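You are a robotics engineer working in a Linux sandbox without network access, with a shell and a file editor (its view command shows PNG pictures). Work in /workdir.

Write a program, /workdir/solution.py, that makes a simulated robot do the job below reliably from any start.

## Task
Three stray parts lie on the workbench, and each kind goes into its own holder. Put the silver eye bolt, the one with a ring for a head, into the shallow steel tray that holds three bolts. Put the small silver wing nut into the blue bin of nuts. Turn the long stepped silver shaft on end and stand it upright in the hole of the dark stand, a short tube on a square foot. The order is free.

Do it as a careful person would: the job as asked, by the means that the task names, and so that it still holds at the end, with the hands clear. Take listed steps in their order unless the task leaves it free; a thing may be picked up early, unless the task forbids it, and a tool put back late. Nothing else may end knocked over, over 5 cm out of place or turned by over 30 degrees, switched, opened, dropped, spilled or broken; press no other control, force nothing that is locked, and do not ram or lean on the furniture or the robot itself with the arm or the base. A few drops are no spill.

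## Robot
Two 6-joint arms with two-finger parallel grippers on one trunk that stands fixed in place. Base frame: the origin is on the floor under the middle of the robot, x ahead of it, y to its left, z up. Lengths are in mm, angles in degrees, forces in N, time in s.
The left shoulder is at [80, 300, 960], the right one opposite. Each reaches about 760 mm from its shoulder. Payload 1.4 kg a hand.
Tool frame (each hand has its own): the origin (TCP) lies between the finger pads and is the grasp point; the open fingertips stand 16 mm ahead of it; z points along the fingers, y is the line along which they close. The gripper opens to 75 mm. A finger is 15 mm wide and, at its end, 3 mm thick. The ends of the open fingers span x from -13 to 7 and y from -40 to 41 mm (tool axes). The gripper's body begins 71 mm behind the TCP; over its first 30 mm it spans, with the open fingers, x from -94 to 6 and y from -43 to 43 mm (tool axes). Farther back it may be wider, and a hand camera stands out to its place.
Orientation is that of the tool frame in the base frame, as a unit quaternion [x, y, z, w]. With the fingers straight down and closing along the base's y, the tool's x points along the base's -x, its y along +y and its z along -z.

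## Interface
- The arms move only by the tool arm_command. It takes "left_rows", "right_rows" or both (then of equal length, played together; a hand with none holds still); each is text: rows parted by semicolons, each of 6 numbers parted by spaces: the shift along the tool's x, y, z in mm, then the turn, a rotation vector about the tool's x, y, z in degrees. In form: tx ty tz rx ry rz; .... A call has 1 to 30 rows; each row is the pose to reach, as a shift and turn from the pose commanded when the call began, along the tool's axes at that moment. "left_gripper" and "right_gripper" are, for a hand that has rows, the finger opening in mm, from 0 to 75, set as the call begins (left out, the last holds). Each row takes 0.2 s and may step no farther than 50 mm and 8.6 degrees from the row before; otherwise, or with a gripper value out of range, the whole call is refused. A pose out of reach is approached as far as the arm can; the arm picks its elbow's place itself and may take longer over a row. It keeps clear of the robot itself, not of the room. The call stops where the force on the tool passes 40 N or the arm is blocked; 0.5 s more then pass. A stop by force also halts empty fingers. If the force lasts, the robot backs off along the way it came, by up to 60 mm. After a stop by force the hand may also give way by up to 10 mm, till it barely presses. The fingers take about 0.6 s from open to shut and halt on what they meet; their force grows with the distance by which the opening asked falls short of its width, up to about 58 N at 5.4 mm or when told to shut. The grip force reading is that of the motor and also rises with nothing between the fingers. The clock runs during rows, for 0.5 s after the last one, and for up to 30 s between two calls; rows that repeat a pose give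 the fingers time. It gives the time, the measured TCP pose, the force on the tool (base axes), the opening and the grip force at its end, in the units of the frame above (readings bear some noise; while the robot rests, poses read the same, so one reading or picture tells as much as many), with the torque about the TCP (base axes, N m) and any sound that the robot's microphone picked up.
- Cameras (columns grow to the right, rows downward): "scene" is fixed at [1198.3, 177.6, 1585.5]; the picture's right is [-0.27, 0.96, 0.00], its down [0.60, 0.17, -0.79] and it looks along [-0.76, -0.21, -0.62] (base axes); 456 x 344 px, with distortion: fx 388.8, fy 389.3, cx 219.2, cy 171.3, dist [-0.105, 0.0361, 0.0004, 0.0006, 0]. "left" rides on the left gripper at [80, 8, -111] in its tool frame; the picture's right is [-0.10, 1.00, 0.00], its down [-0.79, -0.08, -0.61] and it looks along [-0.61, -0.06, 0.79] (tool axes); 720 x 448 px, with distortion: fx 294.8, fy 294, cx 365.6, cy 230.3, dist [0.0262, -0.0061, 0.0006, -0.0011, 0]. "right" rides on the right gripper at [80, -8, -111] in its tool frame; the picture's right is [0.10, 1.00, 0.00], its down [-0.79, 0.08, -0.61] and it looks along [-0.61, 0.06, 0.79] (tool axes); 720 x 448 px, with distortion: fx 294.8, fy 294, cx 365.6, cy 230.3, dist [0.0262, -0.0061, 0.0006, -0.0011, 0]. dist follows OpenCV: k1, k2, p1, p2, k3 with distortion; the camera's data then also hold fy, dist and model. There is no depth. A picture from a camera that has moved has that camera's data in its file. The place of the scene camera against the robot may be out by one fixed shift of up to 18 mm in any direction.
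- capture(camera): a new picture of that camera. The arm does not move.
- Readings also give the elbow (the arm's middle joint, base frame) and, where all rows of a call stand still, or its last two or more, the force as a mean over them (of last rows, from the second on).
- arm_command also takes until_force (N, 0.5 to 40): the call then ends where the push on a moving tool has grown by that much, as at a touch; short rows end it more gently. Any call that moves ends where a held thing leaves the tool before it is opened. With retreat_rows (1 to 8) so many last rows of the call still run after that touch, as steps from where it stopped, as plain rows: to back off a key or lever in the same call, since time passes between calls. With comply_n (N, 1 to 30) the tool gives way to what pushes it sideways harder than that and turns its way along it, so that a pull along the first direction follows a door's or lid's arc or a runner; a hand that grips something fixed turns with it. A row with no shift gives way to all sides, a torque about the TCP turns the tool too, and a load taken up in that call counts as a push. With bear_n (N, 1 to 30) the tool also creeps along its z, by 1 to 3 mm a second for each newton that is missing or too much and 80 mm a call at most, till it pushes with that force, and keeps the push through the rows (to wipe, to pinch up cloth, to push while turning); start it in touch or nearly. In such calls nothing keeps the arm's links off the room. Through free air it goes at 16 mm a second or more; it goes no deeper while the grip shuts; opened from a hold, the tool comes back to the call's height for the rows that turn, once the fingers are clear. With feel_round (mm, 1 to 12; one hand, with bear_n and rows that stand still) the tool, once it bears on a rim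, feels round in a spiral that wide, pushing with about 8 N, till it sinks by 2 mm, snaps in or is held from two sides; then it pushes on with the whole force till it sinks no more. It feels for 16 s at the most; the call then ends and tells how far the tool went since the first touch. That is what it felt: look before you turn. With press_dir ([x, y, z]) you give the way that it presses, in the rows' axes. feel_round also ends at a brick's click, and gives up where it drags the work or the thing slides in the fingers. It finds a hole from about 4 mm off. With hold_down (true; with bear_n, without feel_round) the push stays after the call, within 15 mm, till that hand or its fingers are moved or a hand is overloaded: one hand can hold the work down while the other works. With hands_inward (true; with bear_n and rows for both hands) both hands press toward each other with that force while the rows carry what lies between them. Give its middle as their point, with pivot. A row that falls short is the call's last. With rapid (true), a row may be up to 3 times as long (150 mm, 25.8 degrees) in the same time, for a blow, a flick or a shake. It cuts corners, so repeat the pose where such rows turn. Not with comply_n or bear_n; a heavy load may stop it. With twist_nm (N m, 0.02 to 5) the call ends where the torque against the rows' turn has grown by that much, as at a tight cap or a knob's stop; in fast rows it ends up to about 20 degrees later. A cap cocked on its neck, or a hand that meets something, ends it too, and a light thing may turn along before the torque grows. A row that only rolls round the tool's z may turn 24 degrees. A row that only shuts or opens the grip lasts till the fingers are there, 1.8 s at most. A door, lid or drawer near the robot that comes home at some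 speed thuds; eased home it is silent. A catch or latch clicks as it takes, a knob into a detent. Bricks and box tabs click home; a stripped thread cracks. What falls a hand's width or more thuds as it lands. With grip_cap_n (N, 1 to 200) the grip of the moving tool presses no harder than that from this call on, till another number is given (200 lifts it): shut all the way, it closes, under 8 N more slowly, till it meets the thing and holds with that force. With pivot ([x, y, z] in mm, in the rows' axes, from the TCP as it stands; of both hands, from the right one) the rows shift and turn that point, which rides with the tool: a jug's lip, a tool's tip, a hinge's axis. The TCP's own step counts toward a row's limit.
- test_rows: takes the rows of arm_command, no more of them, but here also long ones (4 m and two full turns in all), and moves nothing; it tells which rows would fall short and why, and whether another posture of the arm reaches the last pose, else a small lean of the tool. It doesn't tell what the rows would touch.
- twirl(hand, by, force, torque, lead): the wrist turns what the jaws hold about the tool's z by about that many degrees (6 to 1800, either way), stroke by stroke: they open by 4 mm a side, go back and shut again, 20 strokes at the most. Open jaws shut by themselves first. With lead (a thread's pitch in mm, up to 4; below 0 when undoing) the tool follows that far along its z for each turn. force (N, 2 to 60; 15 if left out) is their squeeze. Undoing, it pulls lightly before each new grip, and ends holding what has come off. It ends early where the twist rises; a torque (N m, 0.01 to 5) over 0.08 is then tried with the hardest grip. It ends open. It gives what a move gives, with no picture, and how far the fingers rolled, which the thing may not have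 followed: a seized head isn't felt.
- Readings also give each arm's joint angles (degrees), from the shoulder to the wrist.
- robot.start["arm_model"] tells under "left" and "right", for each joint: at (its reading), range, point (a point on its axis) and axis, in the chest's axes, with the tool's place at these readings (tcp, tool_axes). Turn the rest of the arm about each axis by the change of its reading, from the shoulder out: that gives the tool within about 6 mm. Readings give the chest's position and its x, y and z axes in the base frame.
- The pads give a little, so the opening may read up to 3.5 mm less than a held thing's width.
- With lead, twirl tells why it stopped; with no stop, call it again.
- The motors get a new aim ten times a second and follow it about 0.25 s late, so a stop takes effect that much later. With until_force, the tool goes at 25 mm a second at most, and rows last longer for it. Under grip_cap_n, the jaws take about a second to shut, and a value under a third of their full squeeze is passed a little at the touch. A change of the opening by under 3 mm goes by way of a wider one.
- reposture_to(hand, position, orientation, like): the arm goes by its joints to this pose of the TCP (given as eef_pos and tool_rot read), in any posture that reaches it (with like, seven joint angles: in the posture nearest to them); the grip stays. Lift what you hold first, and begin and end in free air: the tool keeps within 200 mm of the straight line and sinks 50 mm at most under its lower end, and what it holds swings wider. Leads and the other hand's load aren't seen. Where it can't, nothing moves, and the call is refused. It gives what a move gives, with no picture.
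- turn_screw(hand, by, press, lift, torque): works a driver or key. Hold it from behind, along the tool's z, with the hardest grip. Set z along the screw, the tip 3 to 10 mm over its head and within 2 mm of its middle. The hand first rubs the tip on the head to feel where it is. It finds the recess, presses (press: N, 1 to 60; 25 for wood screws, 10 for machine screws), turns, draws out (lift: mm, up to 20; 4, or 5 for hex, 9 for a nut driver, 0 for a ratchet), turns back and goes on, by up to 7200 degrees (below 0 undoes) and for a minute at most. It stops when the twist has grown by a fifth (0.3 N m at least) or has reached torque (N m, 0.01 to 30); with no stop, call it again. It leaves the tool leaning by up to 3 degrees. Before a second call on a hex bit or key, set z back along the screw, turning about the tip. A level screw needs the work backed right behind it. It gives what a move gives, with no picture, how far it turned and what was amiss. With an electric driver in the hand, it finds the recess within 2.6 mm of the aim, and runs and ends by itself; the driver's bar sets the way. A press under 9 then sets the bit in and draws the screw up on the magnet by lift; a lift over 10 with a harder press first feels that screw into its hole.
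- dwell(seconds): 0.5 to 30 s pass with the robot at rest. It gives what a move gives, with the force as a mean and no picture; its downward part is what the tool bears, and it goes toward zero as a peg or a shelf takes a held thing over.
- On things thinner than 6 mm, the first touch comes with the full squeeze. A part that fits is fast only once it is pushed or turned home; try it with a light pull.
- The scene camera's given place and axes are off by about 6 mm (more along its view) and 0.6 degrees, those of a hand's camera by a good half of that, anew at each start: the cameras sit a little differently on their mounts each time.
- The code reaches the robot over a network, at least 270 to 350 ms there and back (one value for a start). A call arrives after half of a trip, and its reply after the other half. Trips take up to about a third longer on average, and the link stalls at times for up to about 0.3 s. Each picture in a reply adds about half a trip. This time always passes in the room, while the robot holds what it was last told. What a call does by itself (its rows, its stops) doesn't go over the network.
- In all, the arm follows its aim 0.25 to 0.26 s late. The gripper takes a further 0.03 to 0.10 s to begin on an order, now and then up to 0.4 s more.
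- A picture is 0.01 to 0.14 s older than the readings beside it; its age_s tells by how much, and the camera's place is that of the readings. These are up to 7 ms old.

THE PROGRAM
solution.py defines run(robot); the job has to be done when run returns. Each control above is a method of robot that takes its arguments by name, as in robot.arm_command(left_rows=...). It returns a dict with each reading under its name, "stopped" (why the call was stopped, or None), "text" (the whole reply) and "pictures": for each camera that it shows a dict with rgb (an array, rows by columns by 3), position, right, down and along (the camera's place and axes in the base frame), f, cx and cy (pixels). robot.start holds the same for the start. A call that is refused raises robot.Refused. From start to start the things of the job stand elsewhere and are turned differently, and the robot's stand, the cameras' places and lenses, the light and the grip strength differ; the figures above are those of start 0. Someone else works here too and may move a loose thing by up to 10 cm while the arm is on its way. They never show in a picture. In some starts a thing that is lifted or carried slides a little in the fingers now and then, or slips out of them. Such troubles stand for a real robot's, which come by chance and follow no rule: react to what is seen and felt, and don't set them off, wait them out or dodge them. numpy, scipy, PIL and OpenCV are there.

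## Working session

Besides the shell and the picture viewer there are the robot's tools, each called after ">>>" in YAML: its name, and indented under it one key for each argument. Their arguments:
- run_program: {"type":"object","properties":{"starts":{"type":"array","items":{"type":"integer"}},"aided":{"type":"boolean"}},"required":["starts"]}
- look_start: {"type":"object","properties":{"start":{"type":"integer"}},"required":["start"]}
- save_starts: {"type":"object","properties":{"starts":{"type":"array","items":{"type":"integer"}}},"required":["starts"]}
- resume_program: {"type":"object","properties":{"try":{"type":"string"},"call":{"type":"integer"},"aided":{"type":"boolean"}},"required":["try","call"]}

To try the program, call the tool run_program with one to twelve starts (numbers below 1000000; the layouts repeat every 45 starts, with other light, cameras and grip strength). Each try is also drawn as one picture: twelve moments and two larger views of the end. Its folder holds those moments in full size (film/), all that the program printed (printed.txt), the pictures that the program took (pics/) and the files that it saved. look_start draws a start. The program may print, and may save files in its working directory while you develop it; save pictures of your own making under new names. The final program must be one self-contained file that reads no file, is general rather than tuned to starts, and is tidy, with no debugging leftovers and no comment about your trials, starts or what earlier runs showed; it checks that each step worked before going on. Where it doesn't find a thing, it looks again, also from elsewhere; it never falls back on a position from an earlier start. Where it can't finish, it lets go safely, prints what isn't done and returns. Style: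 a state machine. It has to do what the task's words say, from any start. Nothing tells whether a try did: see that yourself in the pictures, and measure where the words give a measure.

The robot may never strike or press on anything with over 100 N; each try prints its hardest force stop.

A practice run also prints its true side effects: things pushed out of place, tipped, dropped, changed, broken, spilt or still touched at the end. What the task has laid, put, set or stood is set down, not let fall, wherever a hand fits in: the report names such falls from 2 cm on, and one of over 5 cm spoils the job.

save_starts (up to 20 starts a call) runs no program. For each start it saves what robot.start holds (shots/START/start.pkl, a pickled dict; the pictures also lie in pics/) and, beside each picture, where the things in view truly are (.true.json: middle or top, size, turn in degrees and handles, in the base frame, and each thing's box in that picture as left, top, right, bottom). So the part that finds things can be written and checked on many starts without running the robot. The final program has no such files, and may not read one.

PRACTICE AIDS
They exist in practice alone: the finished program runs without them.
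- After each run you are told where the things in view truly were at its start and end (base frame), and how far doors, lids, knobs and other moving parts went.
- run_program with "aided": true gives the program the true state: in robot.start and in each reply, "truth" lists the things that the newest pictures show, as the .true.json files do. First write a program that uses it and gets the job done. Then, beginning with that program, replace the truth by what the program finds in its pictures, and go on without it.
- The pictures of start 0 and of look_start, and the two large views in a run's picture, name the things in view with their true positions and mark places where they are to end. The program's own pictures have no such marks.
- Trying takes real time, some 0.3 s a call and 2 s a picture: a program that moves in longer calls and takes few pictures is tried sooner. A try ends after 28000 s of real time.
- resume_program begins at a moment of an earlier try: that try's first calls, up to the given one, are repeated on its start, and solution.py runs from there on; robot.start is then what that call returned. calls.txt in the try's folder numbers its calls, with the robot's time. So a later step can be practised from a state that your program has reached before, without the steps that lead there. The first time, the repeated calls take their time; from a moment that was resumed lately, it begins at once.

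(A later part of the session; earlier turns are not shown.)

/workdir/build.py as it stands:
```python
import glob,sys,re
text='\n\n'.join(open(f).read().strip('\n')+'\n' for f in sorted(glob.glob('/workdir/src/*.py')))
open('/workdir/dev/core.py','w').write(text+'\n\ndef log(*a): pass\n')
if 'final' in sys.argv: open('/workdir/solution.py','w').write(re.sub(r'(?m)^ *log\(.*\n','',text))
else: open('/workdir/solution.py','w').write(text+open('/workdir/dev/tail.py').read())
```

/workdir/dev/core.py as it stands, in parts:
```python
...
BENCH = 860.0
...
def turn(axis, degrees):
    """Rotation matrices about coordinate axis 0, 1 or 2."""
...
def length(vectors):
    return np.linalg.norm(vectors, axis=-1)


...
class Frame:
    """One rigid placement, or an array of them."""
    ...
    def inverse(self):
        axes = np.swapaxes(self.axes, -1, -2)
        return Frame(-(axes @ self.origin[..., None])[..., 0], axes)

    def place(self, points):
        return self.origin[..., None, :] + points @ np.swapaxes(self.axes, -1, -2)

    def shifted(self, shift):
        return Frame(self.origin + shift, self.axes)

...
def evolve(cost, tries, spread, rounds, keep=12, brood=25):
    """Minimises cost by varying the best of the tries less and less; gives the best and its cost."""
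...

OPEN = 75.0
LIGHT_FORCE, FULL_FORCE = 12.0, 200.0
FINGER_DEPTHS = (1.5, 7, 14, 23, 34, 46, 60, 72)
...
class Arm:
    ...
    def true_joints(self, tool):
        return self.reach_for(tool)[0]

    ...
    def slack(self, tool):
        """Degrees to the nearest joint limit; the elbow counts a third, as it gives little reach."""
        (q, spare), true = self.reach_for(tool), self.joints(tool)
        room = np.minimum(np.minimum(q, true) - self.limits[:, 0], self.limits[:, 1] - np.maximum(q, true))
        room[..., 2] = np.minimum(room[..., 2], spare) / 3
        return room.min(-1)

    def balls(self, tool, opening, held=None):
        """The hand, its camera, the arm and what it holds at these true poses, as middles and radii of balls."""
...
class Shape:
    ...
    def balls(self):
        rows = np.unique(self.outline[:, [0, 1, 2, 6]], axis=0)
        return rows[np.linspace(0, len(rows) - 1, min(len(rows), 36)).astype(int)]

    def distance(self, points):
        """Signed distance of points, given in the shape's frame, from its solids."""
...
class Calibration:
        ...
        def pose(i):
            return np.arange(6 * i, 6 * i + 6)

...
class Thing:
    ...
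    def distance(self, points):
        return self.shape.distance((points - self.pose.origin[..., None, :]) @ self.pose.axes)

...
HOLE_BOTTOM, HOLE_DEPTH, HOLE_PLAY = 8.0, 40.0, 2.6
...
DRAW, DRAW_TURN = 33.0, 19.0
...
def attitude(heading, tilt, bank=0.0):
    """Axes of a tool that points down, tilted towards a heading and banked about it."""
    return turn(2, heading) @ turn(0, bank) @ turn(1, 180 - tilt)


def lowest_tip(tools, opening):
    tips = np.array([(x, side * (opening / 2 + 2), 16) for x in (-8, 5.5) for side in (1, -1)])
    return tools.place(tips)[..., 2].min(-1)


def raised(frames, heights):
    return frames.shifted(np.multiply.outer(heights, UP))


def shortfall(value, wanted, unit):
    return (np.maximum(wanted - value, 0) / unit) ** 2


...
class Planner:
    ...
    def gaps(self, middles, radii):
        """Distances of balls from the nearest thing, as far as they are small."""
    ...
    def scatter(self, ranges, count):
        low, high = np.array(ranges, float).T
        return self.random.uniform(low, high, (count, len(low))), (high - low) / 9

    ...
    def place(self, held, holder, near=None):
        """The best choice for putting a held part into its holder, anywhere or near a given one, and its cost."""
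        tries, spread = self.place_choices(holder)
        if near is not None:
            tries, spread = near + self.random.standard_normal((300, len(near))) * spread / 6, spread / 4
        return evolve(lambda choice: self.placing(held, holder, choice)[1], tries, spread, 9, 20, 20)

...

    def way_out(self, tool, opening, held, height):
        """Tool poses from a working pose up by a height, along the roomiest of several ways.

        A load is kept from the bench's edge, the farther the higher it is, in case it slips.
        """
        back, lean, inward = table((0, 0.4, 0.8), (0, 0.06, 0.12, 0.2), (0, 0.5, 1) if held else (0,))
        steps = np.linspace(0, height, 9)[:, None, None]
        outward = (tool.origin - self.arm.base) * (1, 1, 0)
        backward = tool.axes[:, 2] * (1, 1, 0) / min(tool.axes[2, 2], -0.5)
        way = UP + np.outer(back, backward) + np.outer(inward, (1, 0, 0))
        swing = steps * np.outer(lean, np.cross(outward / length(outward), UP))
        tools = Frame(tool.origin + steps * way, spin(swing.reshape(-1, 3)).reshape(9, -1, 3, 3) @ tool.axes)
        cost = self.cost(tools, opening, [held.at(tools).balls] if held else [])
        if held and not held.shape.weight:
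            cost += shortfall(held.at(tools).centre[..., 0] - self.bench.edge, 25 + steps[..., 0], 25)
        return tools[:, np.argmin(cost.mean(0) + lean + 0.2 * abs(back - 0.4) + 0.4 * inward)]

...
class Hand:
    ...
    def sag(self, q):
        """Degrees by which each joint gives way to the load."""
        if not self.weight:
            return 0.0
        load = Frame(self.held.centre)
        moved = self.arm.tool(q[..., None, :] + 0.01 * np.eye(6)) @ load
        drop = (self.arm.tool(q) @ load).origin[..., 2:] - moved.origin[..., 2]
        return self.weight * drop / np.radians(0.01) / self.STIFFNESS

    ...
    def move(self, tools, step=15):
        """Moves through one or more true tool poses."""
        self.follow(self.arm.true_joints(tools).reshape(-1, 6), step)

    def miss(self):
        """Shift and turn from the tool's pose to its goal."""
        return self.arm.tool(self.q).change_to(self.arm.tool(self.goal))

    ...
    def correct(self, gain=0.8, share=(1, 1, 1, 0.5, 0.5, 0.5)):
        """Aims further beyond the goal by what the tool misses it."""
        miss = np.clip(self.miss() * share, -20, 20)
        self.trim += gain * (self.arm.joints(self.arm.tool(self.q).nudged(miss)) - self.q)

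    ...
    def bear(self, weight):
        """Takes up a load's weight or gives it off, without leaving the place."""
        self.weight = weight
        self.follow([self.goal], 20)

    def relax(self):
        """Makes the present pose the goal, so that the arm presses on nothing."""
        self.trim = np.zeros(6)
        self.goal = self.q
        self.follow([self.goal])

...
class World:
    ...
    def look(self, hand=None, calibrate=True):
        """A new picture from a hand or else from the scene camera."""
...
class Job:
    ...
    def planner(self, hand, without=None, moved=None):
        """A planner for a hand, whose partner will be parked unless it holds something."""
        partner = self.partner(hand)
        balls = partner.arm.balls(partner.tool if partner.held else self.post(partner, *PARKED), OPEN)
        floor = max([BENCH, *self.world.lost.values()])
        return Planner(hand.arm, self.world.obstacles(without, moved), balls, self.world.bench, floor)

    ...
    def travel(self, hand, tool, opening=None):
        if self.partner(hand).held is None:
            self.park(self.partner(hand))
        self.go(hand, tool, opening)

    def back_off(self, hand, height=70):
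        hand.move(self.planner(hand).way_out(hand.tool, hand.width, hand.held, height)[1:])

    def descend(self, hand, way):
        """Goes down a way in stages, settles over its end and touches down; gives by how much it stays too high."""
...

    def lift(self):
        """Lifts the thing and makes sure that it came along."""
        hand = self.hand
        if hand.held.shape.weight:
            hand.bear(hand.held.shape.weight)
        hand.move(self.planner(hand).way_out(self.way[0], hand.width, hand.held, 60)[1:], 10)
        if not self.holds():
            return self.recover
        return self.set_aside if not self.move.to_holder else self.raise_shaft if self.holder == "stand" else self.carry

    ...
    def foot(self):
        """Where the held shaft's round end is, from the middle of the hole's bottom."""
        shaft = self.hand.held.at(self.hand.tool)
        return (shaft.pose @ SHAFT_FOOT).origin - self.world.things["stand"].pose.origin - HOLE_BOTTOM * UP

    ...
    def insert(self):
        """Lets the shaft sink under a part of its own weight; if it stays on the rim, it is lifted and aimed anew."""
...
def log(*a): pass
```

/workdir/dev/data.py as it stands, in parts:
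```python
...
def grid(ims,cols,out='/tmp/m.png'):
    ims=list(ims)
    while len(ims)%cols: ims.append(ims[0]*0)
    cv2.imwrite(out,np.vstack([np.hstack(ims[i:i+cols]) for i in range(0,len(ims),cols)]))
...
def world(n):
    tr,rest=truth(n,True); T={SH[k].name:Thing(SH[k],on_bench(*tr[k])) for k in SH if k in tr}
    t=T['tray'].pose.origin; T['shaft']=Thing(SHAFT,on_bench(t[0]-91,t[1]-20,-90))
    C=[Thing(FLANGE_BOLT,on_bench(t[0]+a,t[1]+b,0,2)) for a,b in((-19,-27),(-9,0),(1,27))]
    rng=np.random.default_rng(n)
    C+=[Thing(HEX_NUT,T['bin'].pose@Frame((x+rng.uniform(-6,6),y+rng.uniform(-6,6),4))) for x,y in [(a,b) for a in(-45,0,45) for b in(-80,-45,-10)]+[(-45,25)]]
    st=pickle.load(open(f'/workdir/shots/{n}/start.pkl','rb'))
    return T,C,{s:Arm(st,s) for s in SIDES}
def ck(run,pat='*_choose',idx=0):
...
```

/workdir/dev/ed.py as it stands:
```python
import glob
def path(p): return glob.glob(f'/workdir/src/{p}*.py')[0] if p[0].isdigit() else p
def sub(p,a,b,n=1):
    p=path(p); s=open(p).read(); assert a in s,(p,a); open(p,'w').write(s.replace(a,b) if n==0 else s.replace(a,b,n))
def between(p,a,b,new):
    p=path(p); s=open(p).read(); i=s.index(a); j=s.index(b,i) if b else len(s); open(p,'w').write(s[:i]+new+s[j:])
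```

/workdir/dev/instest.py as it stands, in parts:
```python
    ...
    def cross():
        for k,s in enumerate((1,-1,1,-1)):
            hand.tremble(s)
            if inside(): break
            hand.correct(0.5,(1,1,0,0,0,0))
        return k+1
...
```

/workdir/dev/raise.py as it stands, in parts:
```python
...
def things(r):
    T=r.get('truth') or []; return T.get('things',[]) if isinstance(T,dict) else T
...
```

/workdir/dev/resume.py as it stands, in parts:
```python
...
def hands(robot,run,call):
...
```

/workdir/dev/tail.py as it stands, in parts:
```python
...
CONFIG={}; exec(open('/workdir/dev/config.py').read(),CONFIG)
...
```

View /workdir/runs/038_start122/pics/000_scene.png

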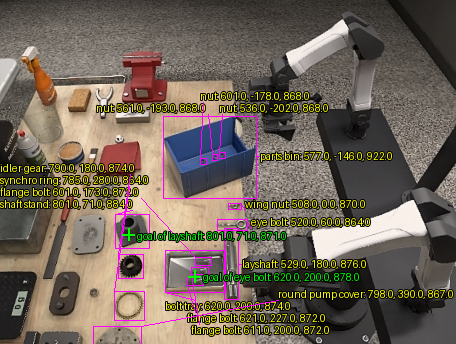

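```bash
cd /workdir && ls runs/018_start32 runs/014_start32; ls runs | grep -E "_start(17|62|107)$"; dev/lg 018_start32 | tail -30 | cut -c1-200; grep -l "start32" /dev/null; ls runs | awk -F_start '{ if ($2%45==32) print }'
```

```text
runs/014_start32:
calls.log
calls.txt
ck
film.png
log.pkl
printed.txt
solution.py

runs/018_start32:
calls.log
calls.txt
ck
film.png
log.pkl
printed.txt
solution.py
015_start17
018_start17
022_start17
023_start62
025_start17
026_start17
027_start107
032_start107
> touch 2 0.97 [-0.8 -0.1 -2.5 0.3 0.7 0.3]
#130 l n 5 {'g': 0.0} pos [538.9, 131.5, 879.0] w 25.0 57.8 |shaft 527 181 876 y-1 t90
> width 25.00
> STATE drag shaft
#131 l n 2 pos [539.6, 131.4, 879.3] w 25.0 58.0
#132 l n 8 pos [532.6, 135.9, 884.6] w 25.0 58.5 |shaft 520 184 876 y-2 t90
> drag [-21.6 10.2 -6.9 1.4 6.5 1.9]
#133 l n 3 pos [509.7, 143.9, 875.3] w 25.0 58.0 |shaft 507 188 877 y-8 t91
> drag [1.3 2.2 2.4 0.5 3.5 1.1]
> STATE let_lie shaft
#134 l n 2 pos [510.3, 143.0, 875.3] w 25.0 58.1
#135 l n 5 {'g': 29.0} pos [511.4, 142.6, 875.3] w 28.6 0.0 |shaft 509 188 876 y-73 t90
#136 l n 5 {'g': 42.0} pos [511.2, 142.7, 875.3] w 42.1 0.1
#137 l n 9 pos [505.2, 152.0, 936.8] w 42.1 0.0
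#138 capture left
> peek left [484.3 159.6 1016.2] 7.60
#139 l n 29 {'g': 75.0} cpu 3.6 pos [491.7, 169.6, 1000.2] w 74.7 0.0
#140 capture left
#141 capture scene cpu 4.1
> lies <509.4 186.1 876 y-92 m0.33 v3>
> STATE plan shaft
#142 capture scene cpu 1.3
> unmoved tray <621.7 200.0 860 y1 m0.29 v1> <622.3 200.5 860 y1 m0.34 v1> 0.99
> unmoved bin <578.7 -147.4 860 y-67 m0.00 v0> <578.7 -147.4 860 y-67 m0.00 v0> 0.00
> unmoved stand <800.8 69.7 860 y22 m0.00 v0> <800.8 69.7 860 y22 m0.00 v0> 0.00
> direct left [-6.2 179.5 4.3 -12.6 7.2 172.1 -4.4 11.3] 169.47
> shift left [77.6 0.3 19.8 1.1 0. -2.5 4.4 1.6] 3.55
> STATE choose shaft
> STATE finish None
#143 l n 14 {'g': 75.0} cpu 15.5 pos [385.2, 324.5, 1070.1] w 74.7 0.1
014_start32
015_start32
016_start32
017_start32
018_start32
038_start122
```

```bash
cd /workdir && cat dev/rs; cat dev/proxy.py; printf "CAP=900\nORDER=['shaft']\nSTOP='approach'\n" > dev/config.py; python build.py; cat src/10_geometry.py
```

```text
#!/bin/bash
# rs [RUN CALL [STATE]] : choose checkpoint to resume; no args clears
cd /workdir; sed -i '/^RESUME/d;/^STATE/d' dev/config.py
if [ -n "$1" ]; then f=$(ls -t $PWD/runs/$1/ck/$(printf %03d $2)_${3:-*}.pkl | tail -1); echo "RESUME='$f'" >> dev/config.py; echo $f; fi
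python build.py
import pickle,time,sys,numpy as np
class Proxy:
    def __init__(s,robot):
        s.r=robot; s.start=robot.start; s.Refused=robot.Refused; s.LOG=[('start',{},robot.start)]; s.f=open('calls.log','w'); s.t=time.time(); s.base=0; s.known={}
    def count(s): return s.base+len(s.LOG)-1
    def note(s,*a):
        with np.printoptions(precision=1,suppress=True,linewidth=200): print(*a,file=s.f,flush=True)
    def __getattr__(s,name):
        def call(**k):
            t=time.time()
            try: r=getattr(s.r,name)(**k)
            except s.Refused as e: s.note(name,'REFUSED',e); raise
            s.LOG.append((name,k,dict(r)))
            h='left' if ('left_rows' in k or k.get('hand')=='left') else 'right'
            if name=='capture': s.note(f'#{s.count()}',name,k['camera'],f'cpu {t-s.t:.1f}',*s.truth(r))
            else:
                extra=[l for l in r['text'].split('\n') if not l.startswith(('time','left_','right_','chest','left joints','right joints'))]
                s.note(f'#{s.count()}',name[:5],h[0],'n',k.get(h+'_rows','').count(';')+1,{a:b for a,b in k.items() if 'rows' not in a and a not in('orientation','like','position','hand')},'t',r.get('time'),f'cpu {t-s.t:.1f}','pos',r.get(h+'_eef_pos'),'F',r.get(h+'_wrist_force'),'w',r.get(h+'_gripper_width'),r.get(h+'_grasp_force'),*extra,*s.truth(r))
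            s.t=time.time()
            return r
        return call
    def truth(s,r):
        T=r.get('truth') or []; T=T.get('things',[]) if isinstance(T,dict) else T; out=[]
        for t in T:
            if t['name'] in ('layshaft','shaft stand','eye bolt','wing nut','bolt tray','parts bin'):
                d='|'+t['name'].split()[-1].replace('layshaft','shaft')+' '+' '.join(f'{v:.0f}' for v in t['centre'])+f" y{t['yaw']:.0f} t{t['tilt']:.0f}"
                if s.known.get(t['name'])!=d: out.append(d); s.known[t['name']]=d
        return out
    def save(s): pickle.dump(s.LOG,open('log.pkl','wb'))
# ---------------------------------------------------------------- geometry

def turn(axis, degrees):
    """Rotation matrices about coordinate axis 0, 1 or 2."""
    angle = np.radians(np.asarray(degrees, float))
    matrix = np.zeros(angle.shape + (3, 3))
    i, j = (axis + 1) % 3, (axis + 2) % 3
    matrix[..., axis, axis] = 1
    matrix[..., i, i] = matrix[..., j, j] = np.cos(angle)
    matrix[..., j, i] = np.sin(angle)
    matrix[..., i, j] = -np.sin(angle)
    return matrix


def spin(vector):
    return Rotation.from_rotvec(vector, degrees=True).as_matrix()


def spin_of(matrix):
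    return Rotation.from_matrix(matrix).as_rotvec(degrees=True)


def length(vectors):
    return np.linalg.norm(vectors, axis=-1)


def table(*columns):
    """All combinations of the given values, one array for each column."""
    return [grid.ravel().astype(float) for grid in np.meshgrid(*columns, indexing="ij")]


def blur(image, sigma):
    return cv2.GaussianBlur(image, (0, 0), sigma)


class Frame:
    """One rigid placement, or an array of them."""

    def __init__(self, origin=(0, 0, 0), axes=np.eye(3)):
        origin, axes = np.asarray(origin, float), np.asarray(axes, float)
        shape = np.broadcast_shapes(origin.shape[:-1], axes.shape[:-2])
        self.origin = np.broadcast_to(origin, shape + (3,))
        self.axes = np.broadcast_to(axes, shape + (3, 3))

    def __matmul__(self, other):
        return Frame(self.origin + (self.axes @ other.origin[..., None])[..., 0], self.axes @ other.axes)

    def __getitem__(self, index):
        return Frame(self.origin[index], self.axes[index])

    def inverse(self):
        axes = np.swapaxes(self.axes, -1, -2)
        return Frame(-(axes @ self.origin[..., None])[..., 0], axes)

    def place(self, points):
        return self.origin[..., None, :] + points @ np.swapaxes(self.axes, -1, -2)

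    def shifted(self, shift):
        return Frame(self.origin + shift, self.axes)

    def nudged(self, change):
        """Shifted by change[:3] and turned about its own origin by change[3:], in base axes."""
        return Frame(self.origin + change[..., :3], spin(change[..., 3:]) @ self.axes)

    def change_to(self, other):
        turned = spin_of(other.axes @ np.swapaxes(self.axes, -1, -2))
        return np.concatenate([other.origin - self.origin, turned], -1)

    @property
    def yaw(self):
        return np.degrees(np.arctan2(self.axes[..., 1, 0], self.axes[..., 0, 0]))


def on_bench(x, y, yaw, height=0.0):
    return Frame(np.stack(np.broadcast_arrays(x, y, BENCH + height), -1), turn(2, yaw))


def evolve(cost, tries, spread, rounds, keep=12, brood=25):
    """Minimises cost by varying the best of the tries less and less; gives the best and its cost."""
    random = np.random.default_rng(len(tries))
    costs = cost(tries)
    for shrink in 0.65 ** np.arange(rounds):
        best = np.argsort(costs)[:keep]
        young = np.repeat(tries[best], brood, 0)
        steps = random.standard_normal(young.shape) * spread * shrink
        young = young + steps * random.uniform(0.2, 1.2, (len(young), 1))
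        tries, costs = np.vstack([tries[best], young]), np.r_[costs[best], cost(young)]
    return tries[costs.argmin()], costs.min()
```

>>> run_program:
  starts: [32]
  aided: true

```text
start 32: the program ran to its end; ended at 67 s after 23 calls; force stops 0; side effects: none; picture: runs/039_start32/film.png
truly, at the start (base frame, mm): eye bolt middle [520.0, 60.0, 864.0], turned 0.0 degrees; bolt tray middle [620.0, 200.0, 874.0], turned 0.0 degrees; wing nut middle [508.0, 0.0, 870.0], turned -176.0 degrees; parts bin middle [577.0, -146.0, 922.0], turned -67.0 degrees; layshaft middle [529.0, 180.0, 876.0], turned -94.0 degrees; shaft stand middle [801.0, 71.0, 884.0], turned -157.0 degrees; flange bolt middle [621.0, 227.0, 872.0], turned 0.0 degrees; flange bolt middle [611.0, 200.0, 872.0], turned 0.0 degrees; flange bolt middle [601.0, 173.0, 872.0], turned 0.0 degrees; nut middle [582.0, -149.0, 868.0], turned 94.0 degrees; nut middle [571.0, -102.0, 868.0], turned 71.0 degrees; nut middle [598.0, -90.0, 868.0], turned 140.0 degrees; synchro ring middle [785.0, 280.0, 864.0], turned -90.0 degrees; round pump cover middle [798.0, 390.0, 867.0], turned -90.0 degrees; idler gear middle [790.0, 180.0, 874.0], turned -90.0 degrees; thrust washer middle [778.0, 503.0, 862.0], turned -90.0 degrees
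truly, at the end (base frame, mm): eye bolt middle [520.0, 60.0, 864.0], turned 0.0 degrees; bolt tray middle [620.0, 200.0, 874.0], turned 0.0 degrees; wing nut middle [508.0, 0.0, 870.0], turned -176.0 degrees; parts bin middle [577.0, -146.0, 922.0], turned -67.0 degrees; layshaft middle [529.0, 180.0, 876.0], turned -94.0 degrees; shaft stand middle [801.0, 71.0, 884.0], turned -157.0 degrees; nut middle [561.0, -193.0, 868.0], turned 48.0 degrees; nut middle [557.0, -160.0, 868.0], turned 25.0 degrees; flange bolt middle [621.0, 227.0, 872.0], turned 0.0 degrees; flange bolt middle [611.0, 200.0, 872.0], turned 0.0 degrees; nut middle [529.0, -121.0, 868.0], turned 2.0 degrees; flange bolt middle [601.0, 173.0, 872.0], turned 0.0 degrees; nut middle [601.0, -178.0, 868.0], turned 117.0 degrees; nut middle [582.0, -149.0, 868.0], turned 94.0 degrees; nut middle [571.0, -102.0, 868.0], turned 71.0 degrees; nut middle [598.0, -90.0, 868.0], turned 140.0 degrees
Not done: the shaft is not in the stand: no hand can get at it
```

```bash
cd /workdir && dev/lg 039_start32 | tail -12; ls runs/039_start32/ck | grep pkl; dev/py - <<'E'
from data import *
j=ck('039_start32','*_plan',0)
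h=j.hands[0]; a=h.arm; st=j.world.things['stand']; print(a.errors, a.hand, a.links, a.base, a.limits)
P=j.planner(h,'stand')
out=(st.centre-a.base)*(1,1,0); R=length(out); u=out/R; hd=np.degrees(np.arctan2(u[1],u[0])); print(R,hd,st.pose.yaw)
for roll in (0,180,90,-90):
  for tilt in (20,30,40,50,60,70,80):
    best=None
    for z in (868,895):
      rs=np.arange(640,780,2.)
      tips=a.base*(1,1,0)+np.outer(rs,u)+(0,0,z)
      ax=attitude(hd,tilt)@turn(2,roll)
      tools=Frame(tips,ax)@Frame((0,0,-16))
      s=a.slack(tools); ok=np.flatnonzero(s>4)
      if len(ok):
        i=ok[-1]; m,r=a.balls(tools[i],0)
        print('roll',roll,'tilt',tilt,'z',z,'reach',rs[i],'gap %.0f'%P.gaps(m,r).min(),'floor %.0f'%((m[:,2]-r-BENCH)[r>5].min()),end=' | ')
    print()
E
```

```text
> search eye bolt <512.1 62.2 864 y-0 m0.40 v5>
> found <507.2 1.9 867 y180 m0.30 v4> 0.71 <507.0 1.7 867 y10 m0.29 v4> 0.72
> search wing nut <507.2 1.9 867 y180 m0.30 v4>
> STATE choose None
> STATE plan shaft
#23 capture scene cpu 9.0
> unmoved tray <617.5 199.6 860 y1 m0.31 v1> <618.0 199.1 860 y1 m0.31 v1> 0.78
> unmoved bin <575.1 -145.0 860 y-67 m0.00 v0> <575.1 -145.0 860 y-67 m0.00 v0> 0.00
> unmoved stand <799.2 73.0 860 y23 m0.00 v0> <799.2 73.0 860 y23 m0.00 v0> 0.00
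> direct left None inf
> STATE choose shaft
> STATE finish None
022_choose.pkl
022_plan.pkl
023_choose.pkl
023_finish.pkl
[-0.7 -0.8 -0.6 -6.  -1.9  0.3  0.5  0.2  0.2 -0.3 -0.7  0.1  2.5  2.1 -5.1  0.3 -0.1 -0. ] [ 44.    0.  166.3] [264.  252.3  74. ] [ 60.2 300.2 960. ] [[-148.   173. ]
 [ -88.   118. ]
 [   0.   161.3]
 [ -74.2  101.8]
 [ -88.6   87.4]
 [-118.   118. ]]
773.0977711107361 -17.092327504886587 22.787479001353404



roll 0 tilt 50 z 868 reach 640.0 gap -19 floor 12 | 
roll 0 tilt 60 z 868 reach 676.0 gap -13 floor -16 | roll 0 tilt 60 z 895 reach 672.0 gap -12 floor 11 | 
roll 0 tilt 70 z 868 reach 706.0 gap 4 floor -44 | roll 0 tilt 70 z 895 reach 704.0 gap -13 floor -17 | 
roll 0 tilt 80 z 868 reach 726.0 gap -9 floor -71 | roll 0 tilt 80 z 895 reach 726.0 gap 13 floor -44 | 










roll 90 tilt 50 z 868 reach 674.0 gap 17 floor 20 | roll 90 tilt 50 z 895 reach 668.0 gap 38 floor 47 | 
roll 90 tilt 60 z 868 reach 702.0 gap 16 floor 14 | roll 90 tilt 60 z 895 reach 700.0 gap 28 floor 41 | 
roll 90 tilt 70 z 868 reach 722.0 gap 20 floor -2 | roll 90 tilt 70 z 895 reach 722.0 gap 23 floor 25 | 
roll 90 tilt 80 z 868 reach 732.0 gap -10 floor -21 | roll 90 tilt 80 z 895 reach 734.0 gap 13 floor 6 | 



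roll -90 tilt 50 z 868 reach 670.0 gap -3 floor 20 | roll -90 tilt 50 z 895 reach 666.0 gap 21 floor 47 | 
roll -90 tilt 60 z 868 reach 700.0 gap -12 floor 14 | roll -90 tilt 60 z 895 reach 696.0 gap 15 floor 41 | 
roll -90 tilt 70 z 868 reach 720.0 gap -14 floor -2 | roll -90 tilt 70 z 895 reach 720.0 gap -3 floor 25 | 
roll -90 tilt 80 z 868 reach 730.0 gap -19 floor -21 | roll -90 tilt 80 z 895 reach 730.0 gap -11 floor 6 | 
```

```bash
cd /workdir && dev/py - <<'E'
from data import *
j=ck('039_start32','*_plan',0)
h=j.hands[0]; a=h.arm; st=j.world.things['stand']
P=j.planner(h,'stand')
out=(st.centre-a.base)*(1,1,0); R=length(out); u=out/R; hd=np.degrees(np.arctan2(u[1],u[0]))
for opening in (0,20,40,75):
  for minslack in (4,2.5):
    def poses(c):
        r,head,tilt,roll=c.T
        ax=attitude(hd+head,tilt)@turn(2,roll)
        tools=Frame(a.base*(1,1,0)+np.outer(r,u)+(0,0,868),ax)
        tips=np.array([(x, side * (opening / 2 + 2), 16) for x in (-8, 5.5) for side in (1, -1)])
        k=tools.place(tips)[...,2].argmin(-1)
        return tools@Frame(-tips[k])
    def cost(c):
        t=poses(c); m,r=a.balls(t,opening)
        floor=(m[...,2]-r-BENCH).min(-1)
        own=(st.distance(m)-r)[:,r>2].min(-1)
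        return -c[:,0]+shortfall(a.slack(t),minslack,0.1)+shortfall(floor,5,0.3)+shortfall(P.gaps(m,r).min(-1),6,0.3)+shortfall(own,0,0.3)+1000
    tries,spread=P.scatter([(690,760),(-30,30),(40,95),(-118,118)],6000)
    c,l=evolve(cost,tries,spread,12,20,25)
    t=poses(c[None]); print(opening,minslack,c,round(1000-l),a.slack(t),a.true_joints(t))
E
```

```text
0 4 [724.7 -12.2  67.1  90. ] 725 [4.] [[-16.8  73.4  32.2  14.   12.7  94.4]]
0 2.5 [726.6 -12.4  67.1  90. ] 727 [2.5] [[-16.7  74.7  29.5  15.4  13.   94.5]]
20 4 [727.8  -9.9  73.8  76.5] 728 [4.] [[-17.   74.3  32.2   6.2  10.7  78.9]]
20 2.5 [730.4 -12.8  73.5  78.9] 729 [2.5] [[-16.3  75.6  29.6   8.   14.2  82.5]]
40 4 [730.2  -6.6  79.7  62.6] 729 [4.] [[-16.9  75.   32.2  -0.6   7.9  63.5]]
40 2.5 [731.7  -6.   79.5  62.3] 730 [2.5] [[-17.   76.3  29.5   1.    7.2  63.1]]
75 4 [727.3  -7.9  77.2  90.2] 727 [4.] [[-16.7  74.1  32.3   2.9   9.3  91.7]]
75 2.5 [729.5  -4.2  81.2  55.2] 729 [2.5] [[-16.   75.   29.6   0.5   6.4  55.8]]
```

```bash
cd /workdir && cp -r src dev/src_037b && python - <<'E'
import sys; sys.path.insert(0,'dev')
from ed import *
sub('60','''        load = Frame(self.held.centre)
''','''        load = Frame(self.held.centre if self.held else FINGERTIP)
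''')
sub('20','''OPEN = 75.0
''','''OPEN, FINGERTIP = 75.0, (0, 0, 16)
''')
sub('50','''    def way_out(self, tool, opening, held, height):''','''    def press(self, stand):
        """The tool's pose that sets its shut fingertips farthest onto the stand's foot, and its cost."""
        outward = (stand.centre - self.arm.base) * (1, 1, 0)
        bearing = np.degrees(np.arctan2(outward[1], outward[0]))

        def poses(choice):
            x, y, heading, tilt, roll = choice.T
            tips = stand.pose.place(np.c_[x, y, 0 * x])
            tools = Frame(tips, attitude(bearing + heading, tilt) @ turn(2, roll)) @ Frame(np.negative(FINGERTIP))
            return raised(tools, BENCH + HOLE_BOTTOM - lowest_tip(tools, 0))

        def cost(choice):
            tools = poses(choice)
            middles, radii = self.arm.balls(tools, 0)
            tube = length((middles - stand.centre)[..., :2]) - radii - 24
            aside = length(np.cross(tools.place(np.array([FINGERTIP]))[:, 0] - stand.centre, outward)[:, 2:]) / length(outward)
            return (self.cost(tools, 0) + shortfall(40 - abs(choice[:, :2]).max(-1), 12, 3) + (aside / 6) ** 2
                    + shortfall(tube.min(-1), 6, 2))

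        tries, spread = self.scatter([(-40, 40), (-40, 40), (-30, 30), (30, 85), (-118, 118)], 15000)
        choice, least = evolve(cost, tries, spread, 11, 20, 25)
        log("press", choice, least)
        return poses(choice[None])[0], least

    def way_out(self, tool, opening, held, height):''')
sub('70','''    def lift(self):''','''    def coax(self):
        """Draws a stand that is out of reach a little nearer, with the fingertips pressed on its foot."""
        stand = self.world.things["stand"]
        options = [(*self.planner(hand, "stand").press(stand), hand) for hand in self.hands]
        tool, cost, hand = min(options, key=lambda option: option[1])
        way = self.planner(hand, "stand").way_out(tool, 0, None, 60)
        self.travel(hand, way[-1], 0)
        self.world.look(hand)
        self.descend(hand, way)
        self.world.look(hand)
        hand.bear(-CONFIG.get("PRESS", 10))
        self.world.look(hand)
        toward = (hand.arm.base - stand.centre) * (1, 1, 0)
        hand.move(tool.shifted(toward * DRAW / length(toward)), 5)
        self.world.look(hand)
        hand.bear(0.0)
        hand.relax()
        self.back_off(hand)
        self.world.look(hand)
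        raise KeyboardInterrupt

    def lift(self):''')
E
python build.py; dev/py - <<'E'
from data import *
j=ck('039_start32','*_plan',0)
h=j.hands[0]; a=h.arm; st=j.world.things['stand']
P=j.planner(h,'stand')
t,c=P.press(st); print(t.origin,c,a.slack(t),a.true_joints(t),(st.pose.inverse()@t).place(np.array([FINGERTIP])))
m,r=a.balls(t,0); print((m[:,2]-r-BENCH)[r>2].min(),P.gaps(m,r).min())
E
```

```text
[741.5  98.  876.3] 10.503698741468082 3.617605088128872 [-16.3  73.8  31.6  12.5  11.6  86.7] [[-33.9  33.9  10.5]]
3.34999423717602 3.360446328619389
```

```bash
cd /workdir && printf "CAP=900\nORDER=['shaft']\n" > dev/config.py; dev/rs 039_start32 22 plan; echo "STATE='coax'" >> dev/config.py; cat dev/config.py; tail -4 runs/039_start32/calls.txt | cut -c1-150
```

```text
/workdir/runs/039_start32/ck/022_plan.pkl
CAP=900
ORDER=['shaft']
RESUME='/workdir/runs/039_start32/ck/022_plan.pkl'
STATE='coax'
20 50.8 s capture
21 56.5 s arm_command
22 56.9 s capture
23 66.3 s capture
```

>>> resume_program:
  try: "039_start32"
  call: 22
  aided: true

```text
start 32: the program ran to its end; ended at 100 s after 31 calls; force stops 0; side effects: none; picture: runs/040_start32/film.png
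truly, at the start (base frame, mm): eye bolt middle [520.0, 60.0, 864.0], turned 0.0 degrees; bolt tray middle [620.0, 200.0, 874.0], turned 0.0 degrees; wing nut middle [508.0, 0.0, 870.0], turned -176.0 degrees; parts bin middle [577.0, -146.0, 922.0], turned -67.0 degrees; layshaft middle [529.0, 180.0, 876.0], turned -94.0 degrees; shaft stand middle [801.0, 71.0, 884.0], turned -157.0 degrees; flange bolt middle [621.0, 227.0, 872.0], turned 0.0 degrees; flange bolt middle [611.0, 200.0, 872.0], turned 0.0 degrees; flange bolt middle [601.0, 173.0, 872.0], turned 0.0 degrees; nut middle [582.0, -149.0, 868.0], turned 94.0 degrees; nut middle [571.0, -102.0, 868.0], turned 71.0 degrees; nut middle [598.0, -90.0, 868.0], turned 140.0 degrees; synchro ring middle [785.0, 280.0, 864.0], turned -90.0 degrees; round pump cover middle [798.0, 390.0, 867.0], turned -90.0 degrees; idler gear middle [790.0, 180.0, 874.0], turned -90.0 degrees; thrust washer middle [778.0, 503.0, 862.0], turned -90.0 degrees
truly, at the end (base frame, mm): eye bolt middle [520.0, 60.0, 864.0], turned 0.0 degrees; bolt tray middle [620.0, 201.0, 874.0], turned 0.0 degrees; wing nut middle [508.0, 0.0, 870.0], turned -176.0 degrees; parts bin middle [577.0, -146.0, 922.0], turned -67.0 degrees; layshaft middle [529.0, 180.0, 876.0], turned -55.0 degrees; shaft stand middle [801.0, 71.0, 884.0], turned -157.0 degrees; idler gear middle [790.0, 180.0, 874.0], turned -90.0 degrees; flange bolt middle [601.0, 169.0, 871.0], turned 5.0 degrees; flange bolt middle [611.0, 196.0, 871.0], turned 4.0 degrees; flange bolt middle [621.0, 223.0, 871.0], turned 4.0 degrees; synchro ring middle [785.0, 280.0, 864.0], turned -90.0 degrees; side cover middle [920.0, 80.0, 864.0], turned -85.0 degrees; new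 nut middle [875.0, 250.0, 866.0], turned -90.0 degrees; nut middle [598.0, -90.0, 868.0], turned 140.0 degrees; ball bearing inner race middle [890.0, -60.0, 868.0], turned to -0.0 degrees (shut 0.0, open 360.0); ball bearing middle [890.0, -60.0, 868.0], turned -90.0 degrees
truly, parts that move: right workbench drawer slides from 0 (shut) to 565 (open) mm: 0 at the start, 0 to 0 on the way, 0 at the end; ball bearing inner race turns from 0 (shut) to 360 (open) degrees: -0 at the start, -0 to -0 on the way, -0 at the end
```

```bash
cd /workdir && W=220 dev/lg 040_start32; ls runs/040_start32/pics runs/040_start32/film | tr '\n' ' '
```

```text
> STATE coax shaft
> press [-33.9 33.9 -10.4 68.7 83. ] 10.50
> press [-36.1 -4.6 -13.3 81.1 104.1] 111.15
#23 l n 22 {'g': 0.0} cpu 2.2 pos [767.3, 105.6, 917.7] w 0.0 42.1 |bolt 520 60 864 y0 t0 |tray 620 200 874 y0 t0 |nut 508 0 870 y-176 t0 |bin 577 -146 922 y-67 t0 |shaft 529 180 876 y-94 t90 |stand 801 71 884 y-157 t0
#24 capture left
#25 l n 5 cpu 1.2 pos [769.8, 103.2, 888.6] w 0.0 42.1
#26 l n 3 pos [769.6, 102.3, 866.5] w 0.0 42.5
#27 l n 2 pos [769.7, 102.1, 866.5] w 0.0 42.9
> near [-0.4 -0.5 -0.9 0.2 0.5 0.1]
#28 l n 5 pos [770.4, 101.2, 849.7] w 0.0 42.4
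> touch 2 -1.29 [0.8 -0.3 -0.8 -0. 0.2 0. ]
#29 capture left
#30 p pos [771.2, 101.8, 849.4] w 0.0 42.2
#31 p pos [771.2, 102.2, 848.6] w 0.0 43.0
#32 p pos [770.5, 102.9, 848.4] w 0.0 42.4
#33 p pos [770.7, 103.4, 847.9] w 0.0 41.9
#34 p pos [771.8, 104.0, 847.6] w 0.0 42.4
#35 p pos [771.6, 105.6, 846.6] w 0.0 41.6
#36 p pos [770.8, 107.3, 844.8] w 0.0 41.7
#37 capture left
#38 p pos [770.8, 107.7, 843.8] w 0.0 42.6
#39 p pos [768.8, 108.7, 844.0] w 0.0 41.9
#40 p pos [766.1, 109.9, 843.7] w 0.0 41.9
#41 p pos [762.7, 110.5, 841.9] w 0.0 42.6
#42 p pos [758.4, 110.2, 842.0] w 0.0 42.5
#43 p pos [754.6, 110.6, 841.5] w 0.0 42.4
#44 p pos [750.6, 111.2, 841.3] w 0.0 42.9
#45 p pos [746.7, 111.8, 841.5] w 0.0 42.8
#46 p pos [742.3, 112.7, 841.1] w 0.0 42.5
#47 p pos [737.9, 113.2, 841.4] w 0.0 42.8
#48 p pos [733.2, 114.0, 840.9] w 0.0 43.1 |tray 620 201 874 y0 t0 |shaft 529 180 876 y-9 t90
#49 capture left |shaft 529 180 876 y-7 t90
#50 l n 7 pos [734.4, 113.5, 844.9] w 0.0 42.6 |shaft 529 180 876 y-13 t90
#51 l n 2 pos [734.7, 114.2, 845.0] w 0.0 43.0 |shaft 529 180 876 y-30 t90
#52 l n 9 pos [733.3, 115.4, 901.3] w 0.0 42.2 |shaft 529 180 876 y-55 t90
#53 capture left
runs/040_start32/film: 00_0s.png 01_12s.png 02_17s.png 03_31s.png 04_43s.png 05_51s.png 06_57s.png 07_65s.png 08_76s.png 09_87s.png 10_93s.png 11_100s.png  runs/040_start32/pics: 032_scene.json 032_scene.png 035_left.json 035_left.png 041_left.json 041_left.png 050_left.json 050_left.png 065_left.json 065_left.png 070_left.json 070_left.png 
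```

View /workdir/runs/040_start32/film.png

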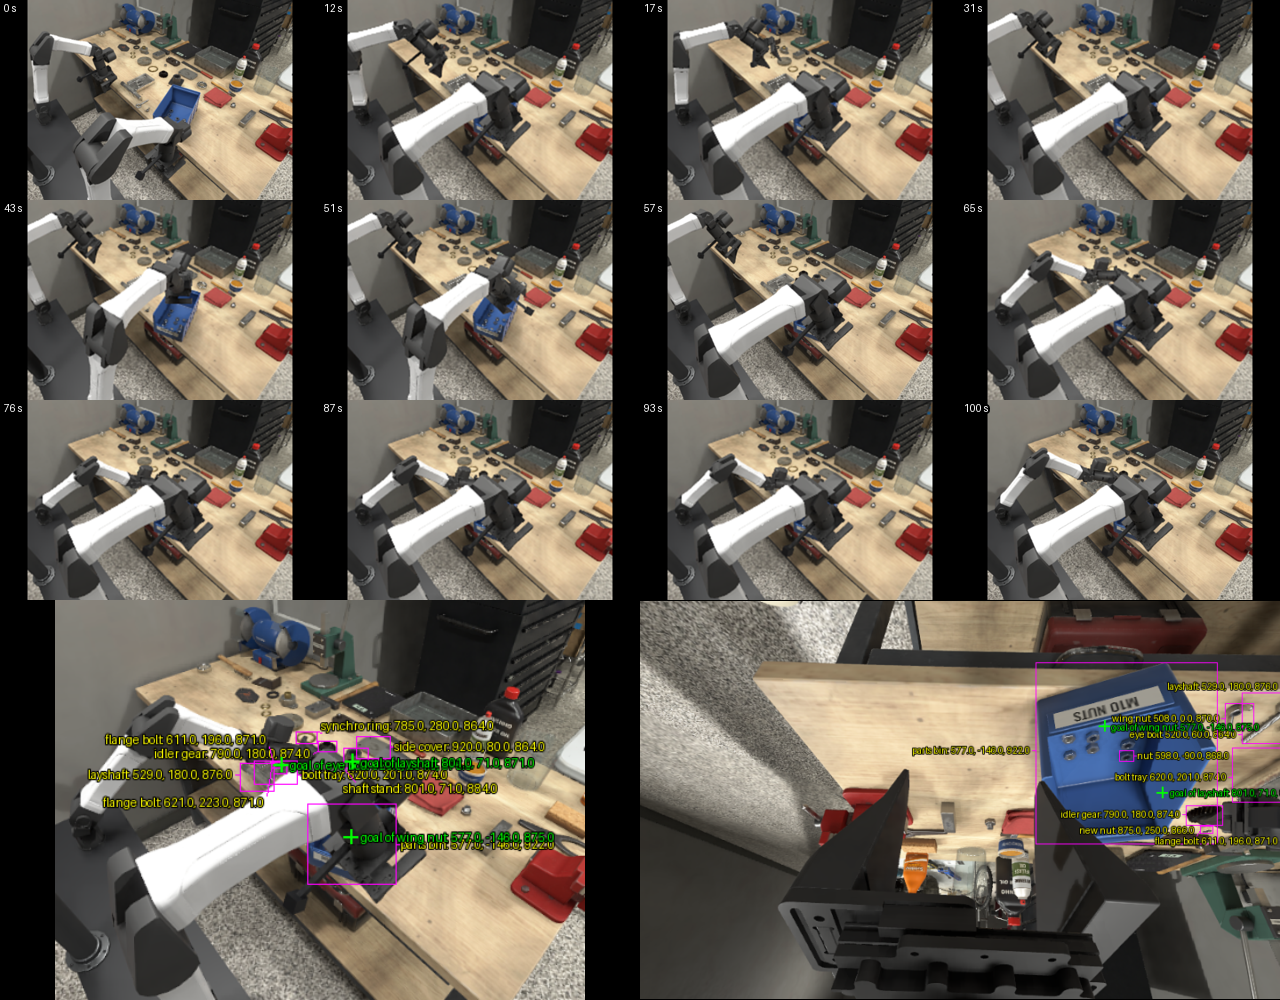

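```bash
cd /workdir && dev/py - <<'E'
from data import *
ims=[cv2.imread(f'runs/040_start32/pics/{n}_left.png')[60:330,200:560] for n in('035','041','050','065')]
grid([cv2.resize(i,None,fx=1.7,fy=1.7,interpolation=cv2.INTER_CUBIC) for i in ims],2)
E
```

```text
(no output)
```

View /tmp/m.png

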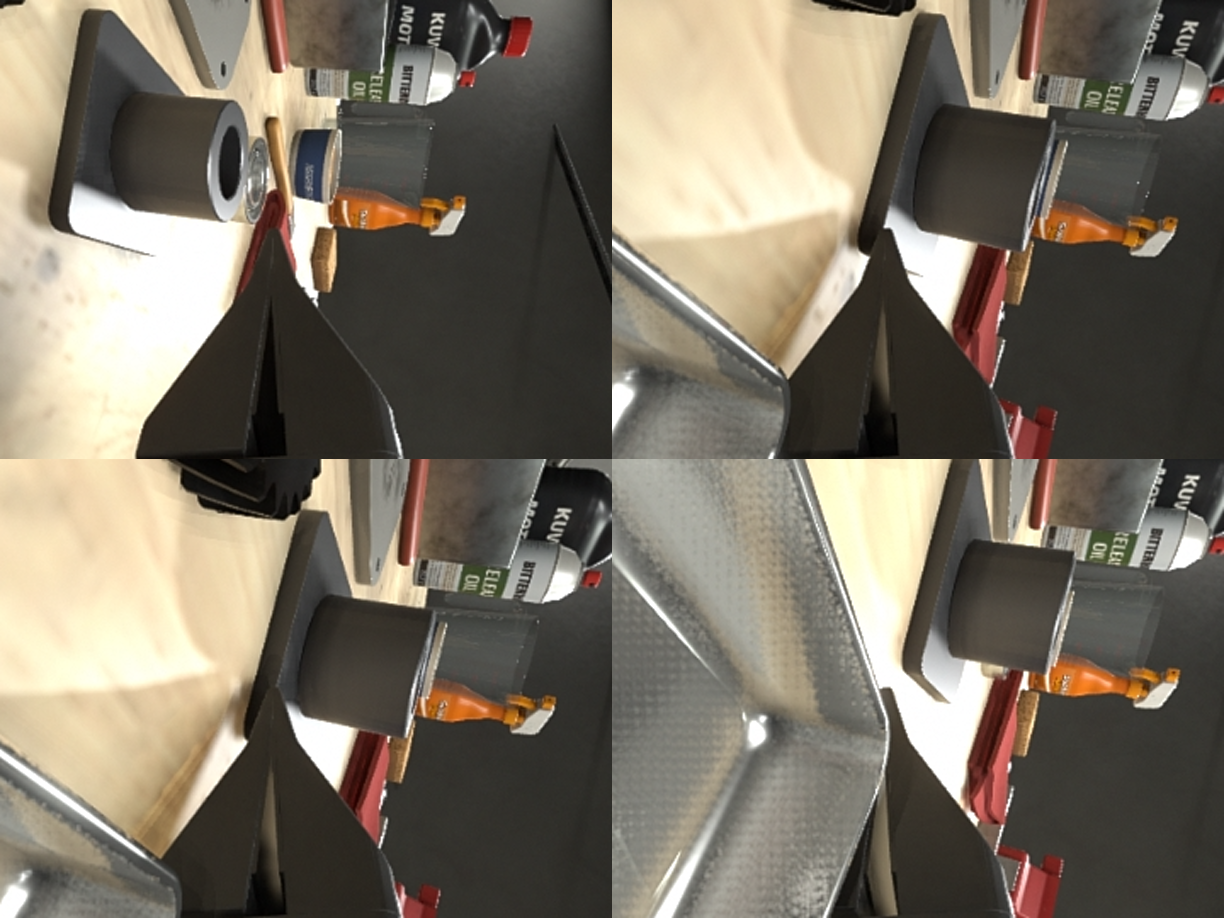

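```bash
cd /workdir && python - <<'E'
import sys; sys.path.insert(0,'dev')
from ed import *
sub('70','''        hand.bear(-CONFIG.get("PRESS", 10))
        self.world.look(hand)
        toward = (hand.arm.base - stand.centre) * (1, 1, 0)
        hand.move(tool.shifted(toward * DRAW / length(toward)), 5)
''','''        hand.bear(-8)
        log("miss", hand.miss())
        hand.correct(0.8, (1, 1, 0, 1, 1, 1))
        hand.bear(-CONFIG.get("PRESS", 16))
        log("miss", hand.miss())
        self.world.look(hand)
        toward = (hand.arm.base - stand.centre) * (1, 1, 0)
        hand.move(tool.shifted(toward * 16 / length(toward)), 3)
''')
E
python build.py
```

```text
(no output)
```

>>> resume_program:
  try: "039_start32"
  call: 22
  aided: true

```text
start 32: the program ran to its end; ended at 102 s after 32 calls; force stops 0; side effects: none; picture: runs/041_start32/film.png
truly, at the start (base frame, mm): eye bolt middle [520.0, 60.0, 864.0], turned 0.0 degrees; bolt tray middle [620.0, 200.0, 874.0], turned 0.0 degrees; wing nut middle [508.0, 0.0, 870.0], turned -176.0 degrees; parts bin middle [577.0, -146.0, 922.0], turned -67.0 degrees; layshaft middle [529.0, 180.0, 876.0], turned -94.0 degrees; shaft stand middle [801.0, 71.0, 884.0], turned -157.0 degrees; flange bolt middle [621.0, 227.0, 872.0], turned 0.0 degrees; flange bolt middle [611.0, 200.0, 872.0], turned 0.0 degrees; flange bolt middle [601.0, 173.0, 872.0], turned 0.0 degrees; nut middle [582.0, -149.0, 868.0], turned 94.0 degrees; nut middle [571.0, -102.0, 868.0], turned 71.0 degrees; nut middle [598.0, -90.0, 868.0], turned 140.0 degrees; synchro ring middle [785.0, 280.0, 864.0], turned -90.0 degrees; round pump cover middle [798.0, 390.0, 867.0], turned -90.0 degrees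; idler gear middle [790.0, 180.0, 874.0], turned -90.0 degrees; thrust washer middle [778.0, 503.0, 862.0], turned -90.0 degrees
truly, at the end (base frame, mm): eye bolt middle [520.0, 60.0, 864.0], turned 0.0 degrees; bolt tray middle [620.0, 200.0, 874.0], turned 0.0 degrees; wing nut middle [508.0, 0.0, 870.0], turned -176.0 degrees; parts bin middle [577.0, -146.0, 922.0], turned -67.0 degrees; layshaft middle [529.0, 180.0, 876.0], turned -94.0 degrees; shaft stand middle [801.0, 71.0, 884.0], turned -157.0 degrees; idler gear middle [790.0, 180.0, 874.0], turned -90.0 degrees; flange bolt middle [601.0, 178.0, 871.0], turned -4.0 degrees; flange bolt middle [611.0, 205.0, 871.0], turned -4.0 degrees; flange bolt middle [621.0, 232.0, 871.0], turned -4.0 degrees; synchro ring middle [785.0, 280.0, 864.0], turned -90.0 degrees; side cover middle [920.0, 80.0, 864.0], turned -85.0 degrees; new nut middle [875.0, 250.0, 866.0], turned -90.0 degrees; ball bearing inner race middle [890.0, -60.0, 868.0], turned to -0.0 degrees (shut 0.0, open 360.0); ball bearing middle [890.0, -60.0, 868.0], turned -90.0 degrees; nut middle [598.0, -90.0, 868.0], turned 140.0 degrees
truly, parts that move: ball bearing inner race turns from 0 (shut) to 360 (open) degrees: -0 at the start, -0 to -0 on the way, -0 at the end
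```

```bash
cd /workdir && W=120 dev/lg 041_start32 | tail -36; dev/py - <<'E'
from data import *
ims=[cv2.imread(f)[60:330,200:560] for f in sorted(glob.glob('runs/041_start32/pics/*_left.png'))[1:5]]
grid([cv2.resize(i,None,fx=1.7,fy=1.7,interpolation=cv2.INTER_CUBIC) for i in ims],2)
E
```

```text
#23 l n 22 {'g': 0.0} cpu 2.2 pos [767.3, 105.6, 917.7] w 0.0 42.1 |bolt 520 60 864 y0 t0 |tray 620 200 874 y0 t0 |nut 5
#24 capture left
#25 l n 5 cpu 1.2 pos [769.8, 102.6, 889.4] w 0.0 42.1
#26 l n 3 pos [769.6, 102.2, 865.9] w 0.0 42.5
#27 l n 2 pos [769.5, 102.1, 865.6] w 0.0 42.9
> near [0.1 -0.6 0. 0.1 0.2 -0.1]
#28 l n 5 pos [771.2, 101.2, 849.9] w 0.0 42.9
> touch 2 -1.07 [-0.2 -0.2 -0.9 0.2 0.2 -0.1]
#29 capture left
#30 p pos [770.9, 101.3, 849.6] w 0.0 42.6
#31 p pos [770.1, 101.3, 848.7] w 0.0 42.3
#32 p pos [771.3, 103.9, 848.3] w 0.0 42.3
#33 p pos [771.0, 103.5, 847.7] w 0.0 42.5
#34 p pos [770.8, 103.7, 847.1] w 0.0 42.4
> miss [0.2 -2.7 1.9 -0.6 0. -0.6]
#35 p pos [771.0, 105.2, 845.2] w 0.0 42.0
#36 p pos [773.2, 107.0, 844.5] w 0.0 42.0
#37 p pos [772.8, 108.5, 843.9] w 0.0 41.9
#38 p pos [774.2, 109.9, 842.8] w 0.0 42.0
#39 p pos [772.4, 111.1, 840.0] w 0.0 42.2
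> miss [-1.4 -10.1 9. -0.5 0.1 -1.7]
#40 capture left
#41 p pos [771.8, 112.3, 839.1] w 0.0 42.1
#42 p pos [770.0, 113.0, 839.1] w 0.0 42.2
#43 p pos [767.0, 114.1, 837.9] w 0.0 42.9
#44 p pos [765.6, 113.8, 838.1] w 0.0 42.3
#45 p pos [762.2, 113.1, 837.5] w 0.0 42.5
#46 p pos [759.7, 112.8, 837.5] w 0.0 42.8
#47 p pos [756.9, 113.1, 837.5] w 0.0 42.9
#48 p pos [754.6, 113.1, 837.2] w 0.0 43.0
#49 p pos [751.1, 113.5, 837.1] w 0.0 43.0
#50 capture left
#51 l n 11 pos [755.3, 111.5, 845.2] w 0.0 42.5
#52 l n 2 pos [756.2, 112.8, 845.8] w 0.0 42.6
#53 l n 9 pos [754.7, 113.7, 901.3] w 0.0 42.0
#54 capture left
```

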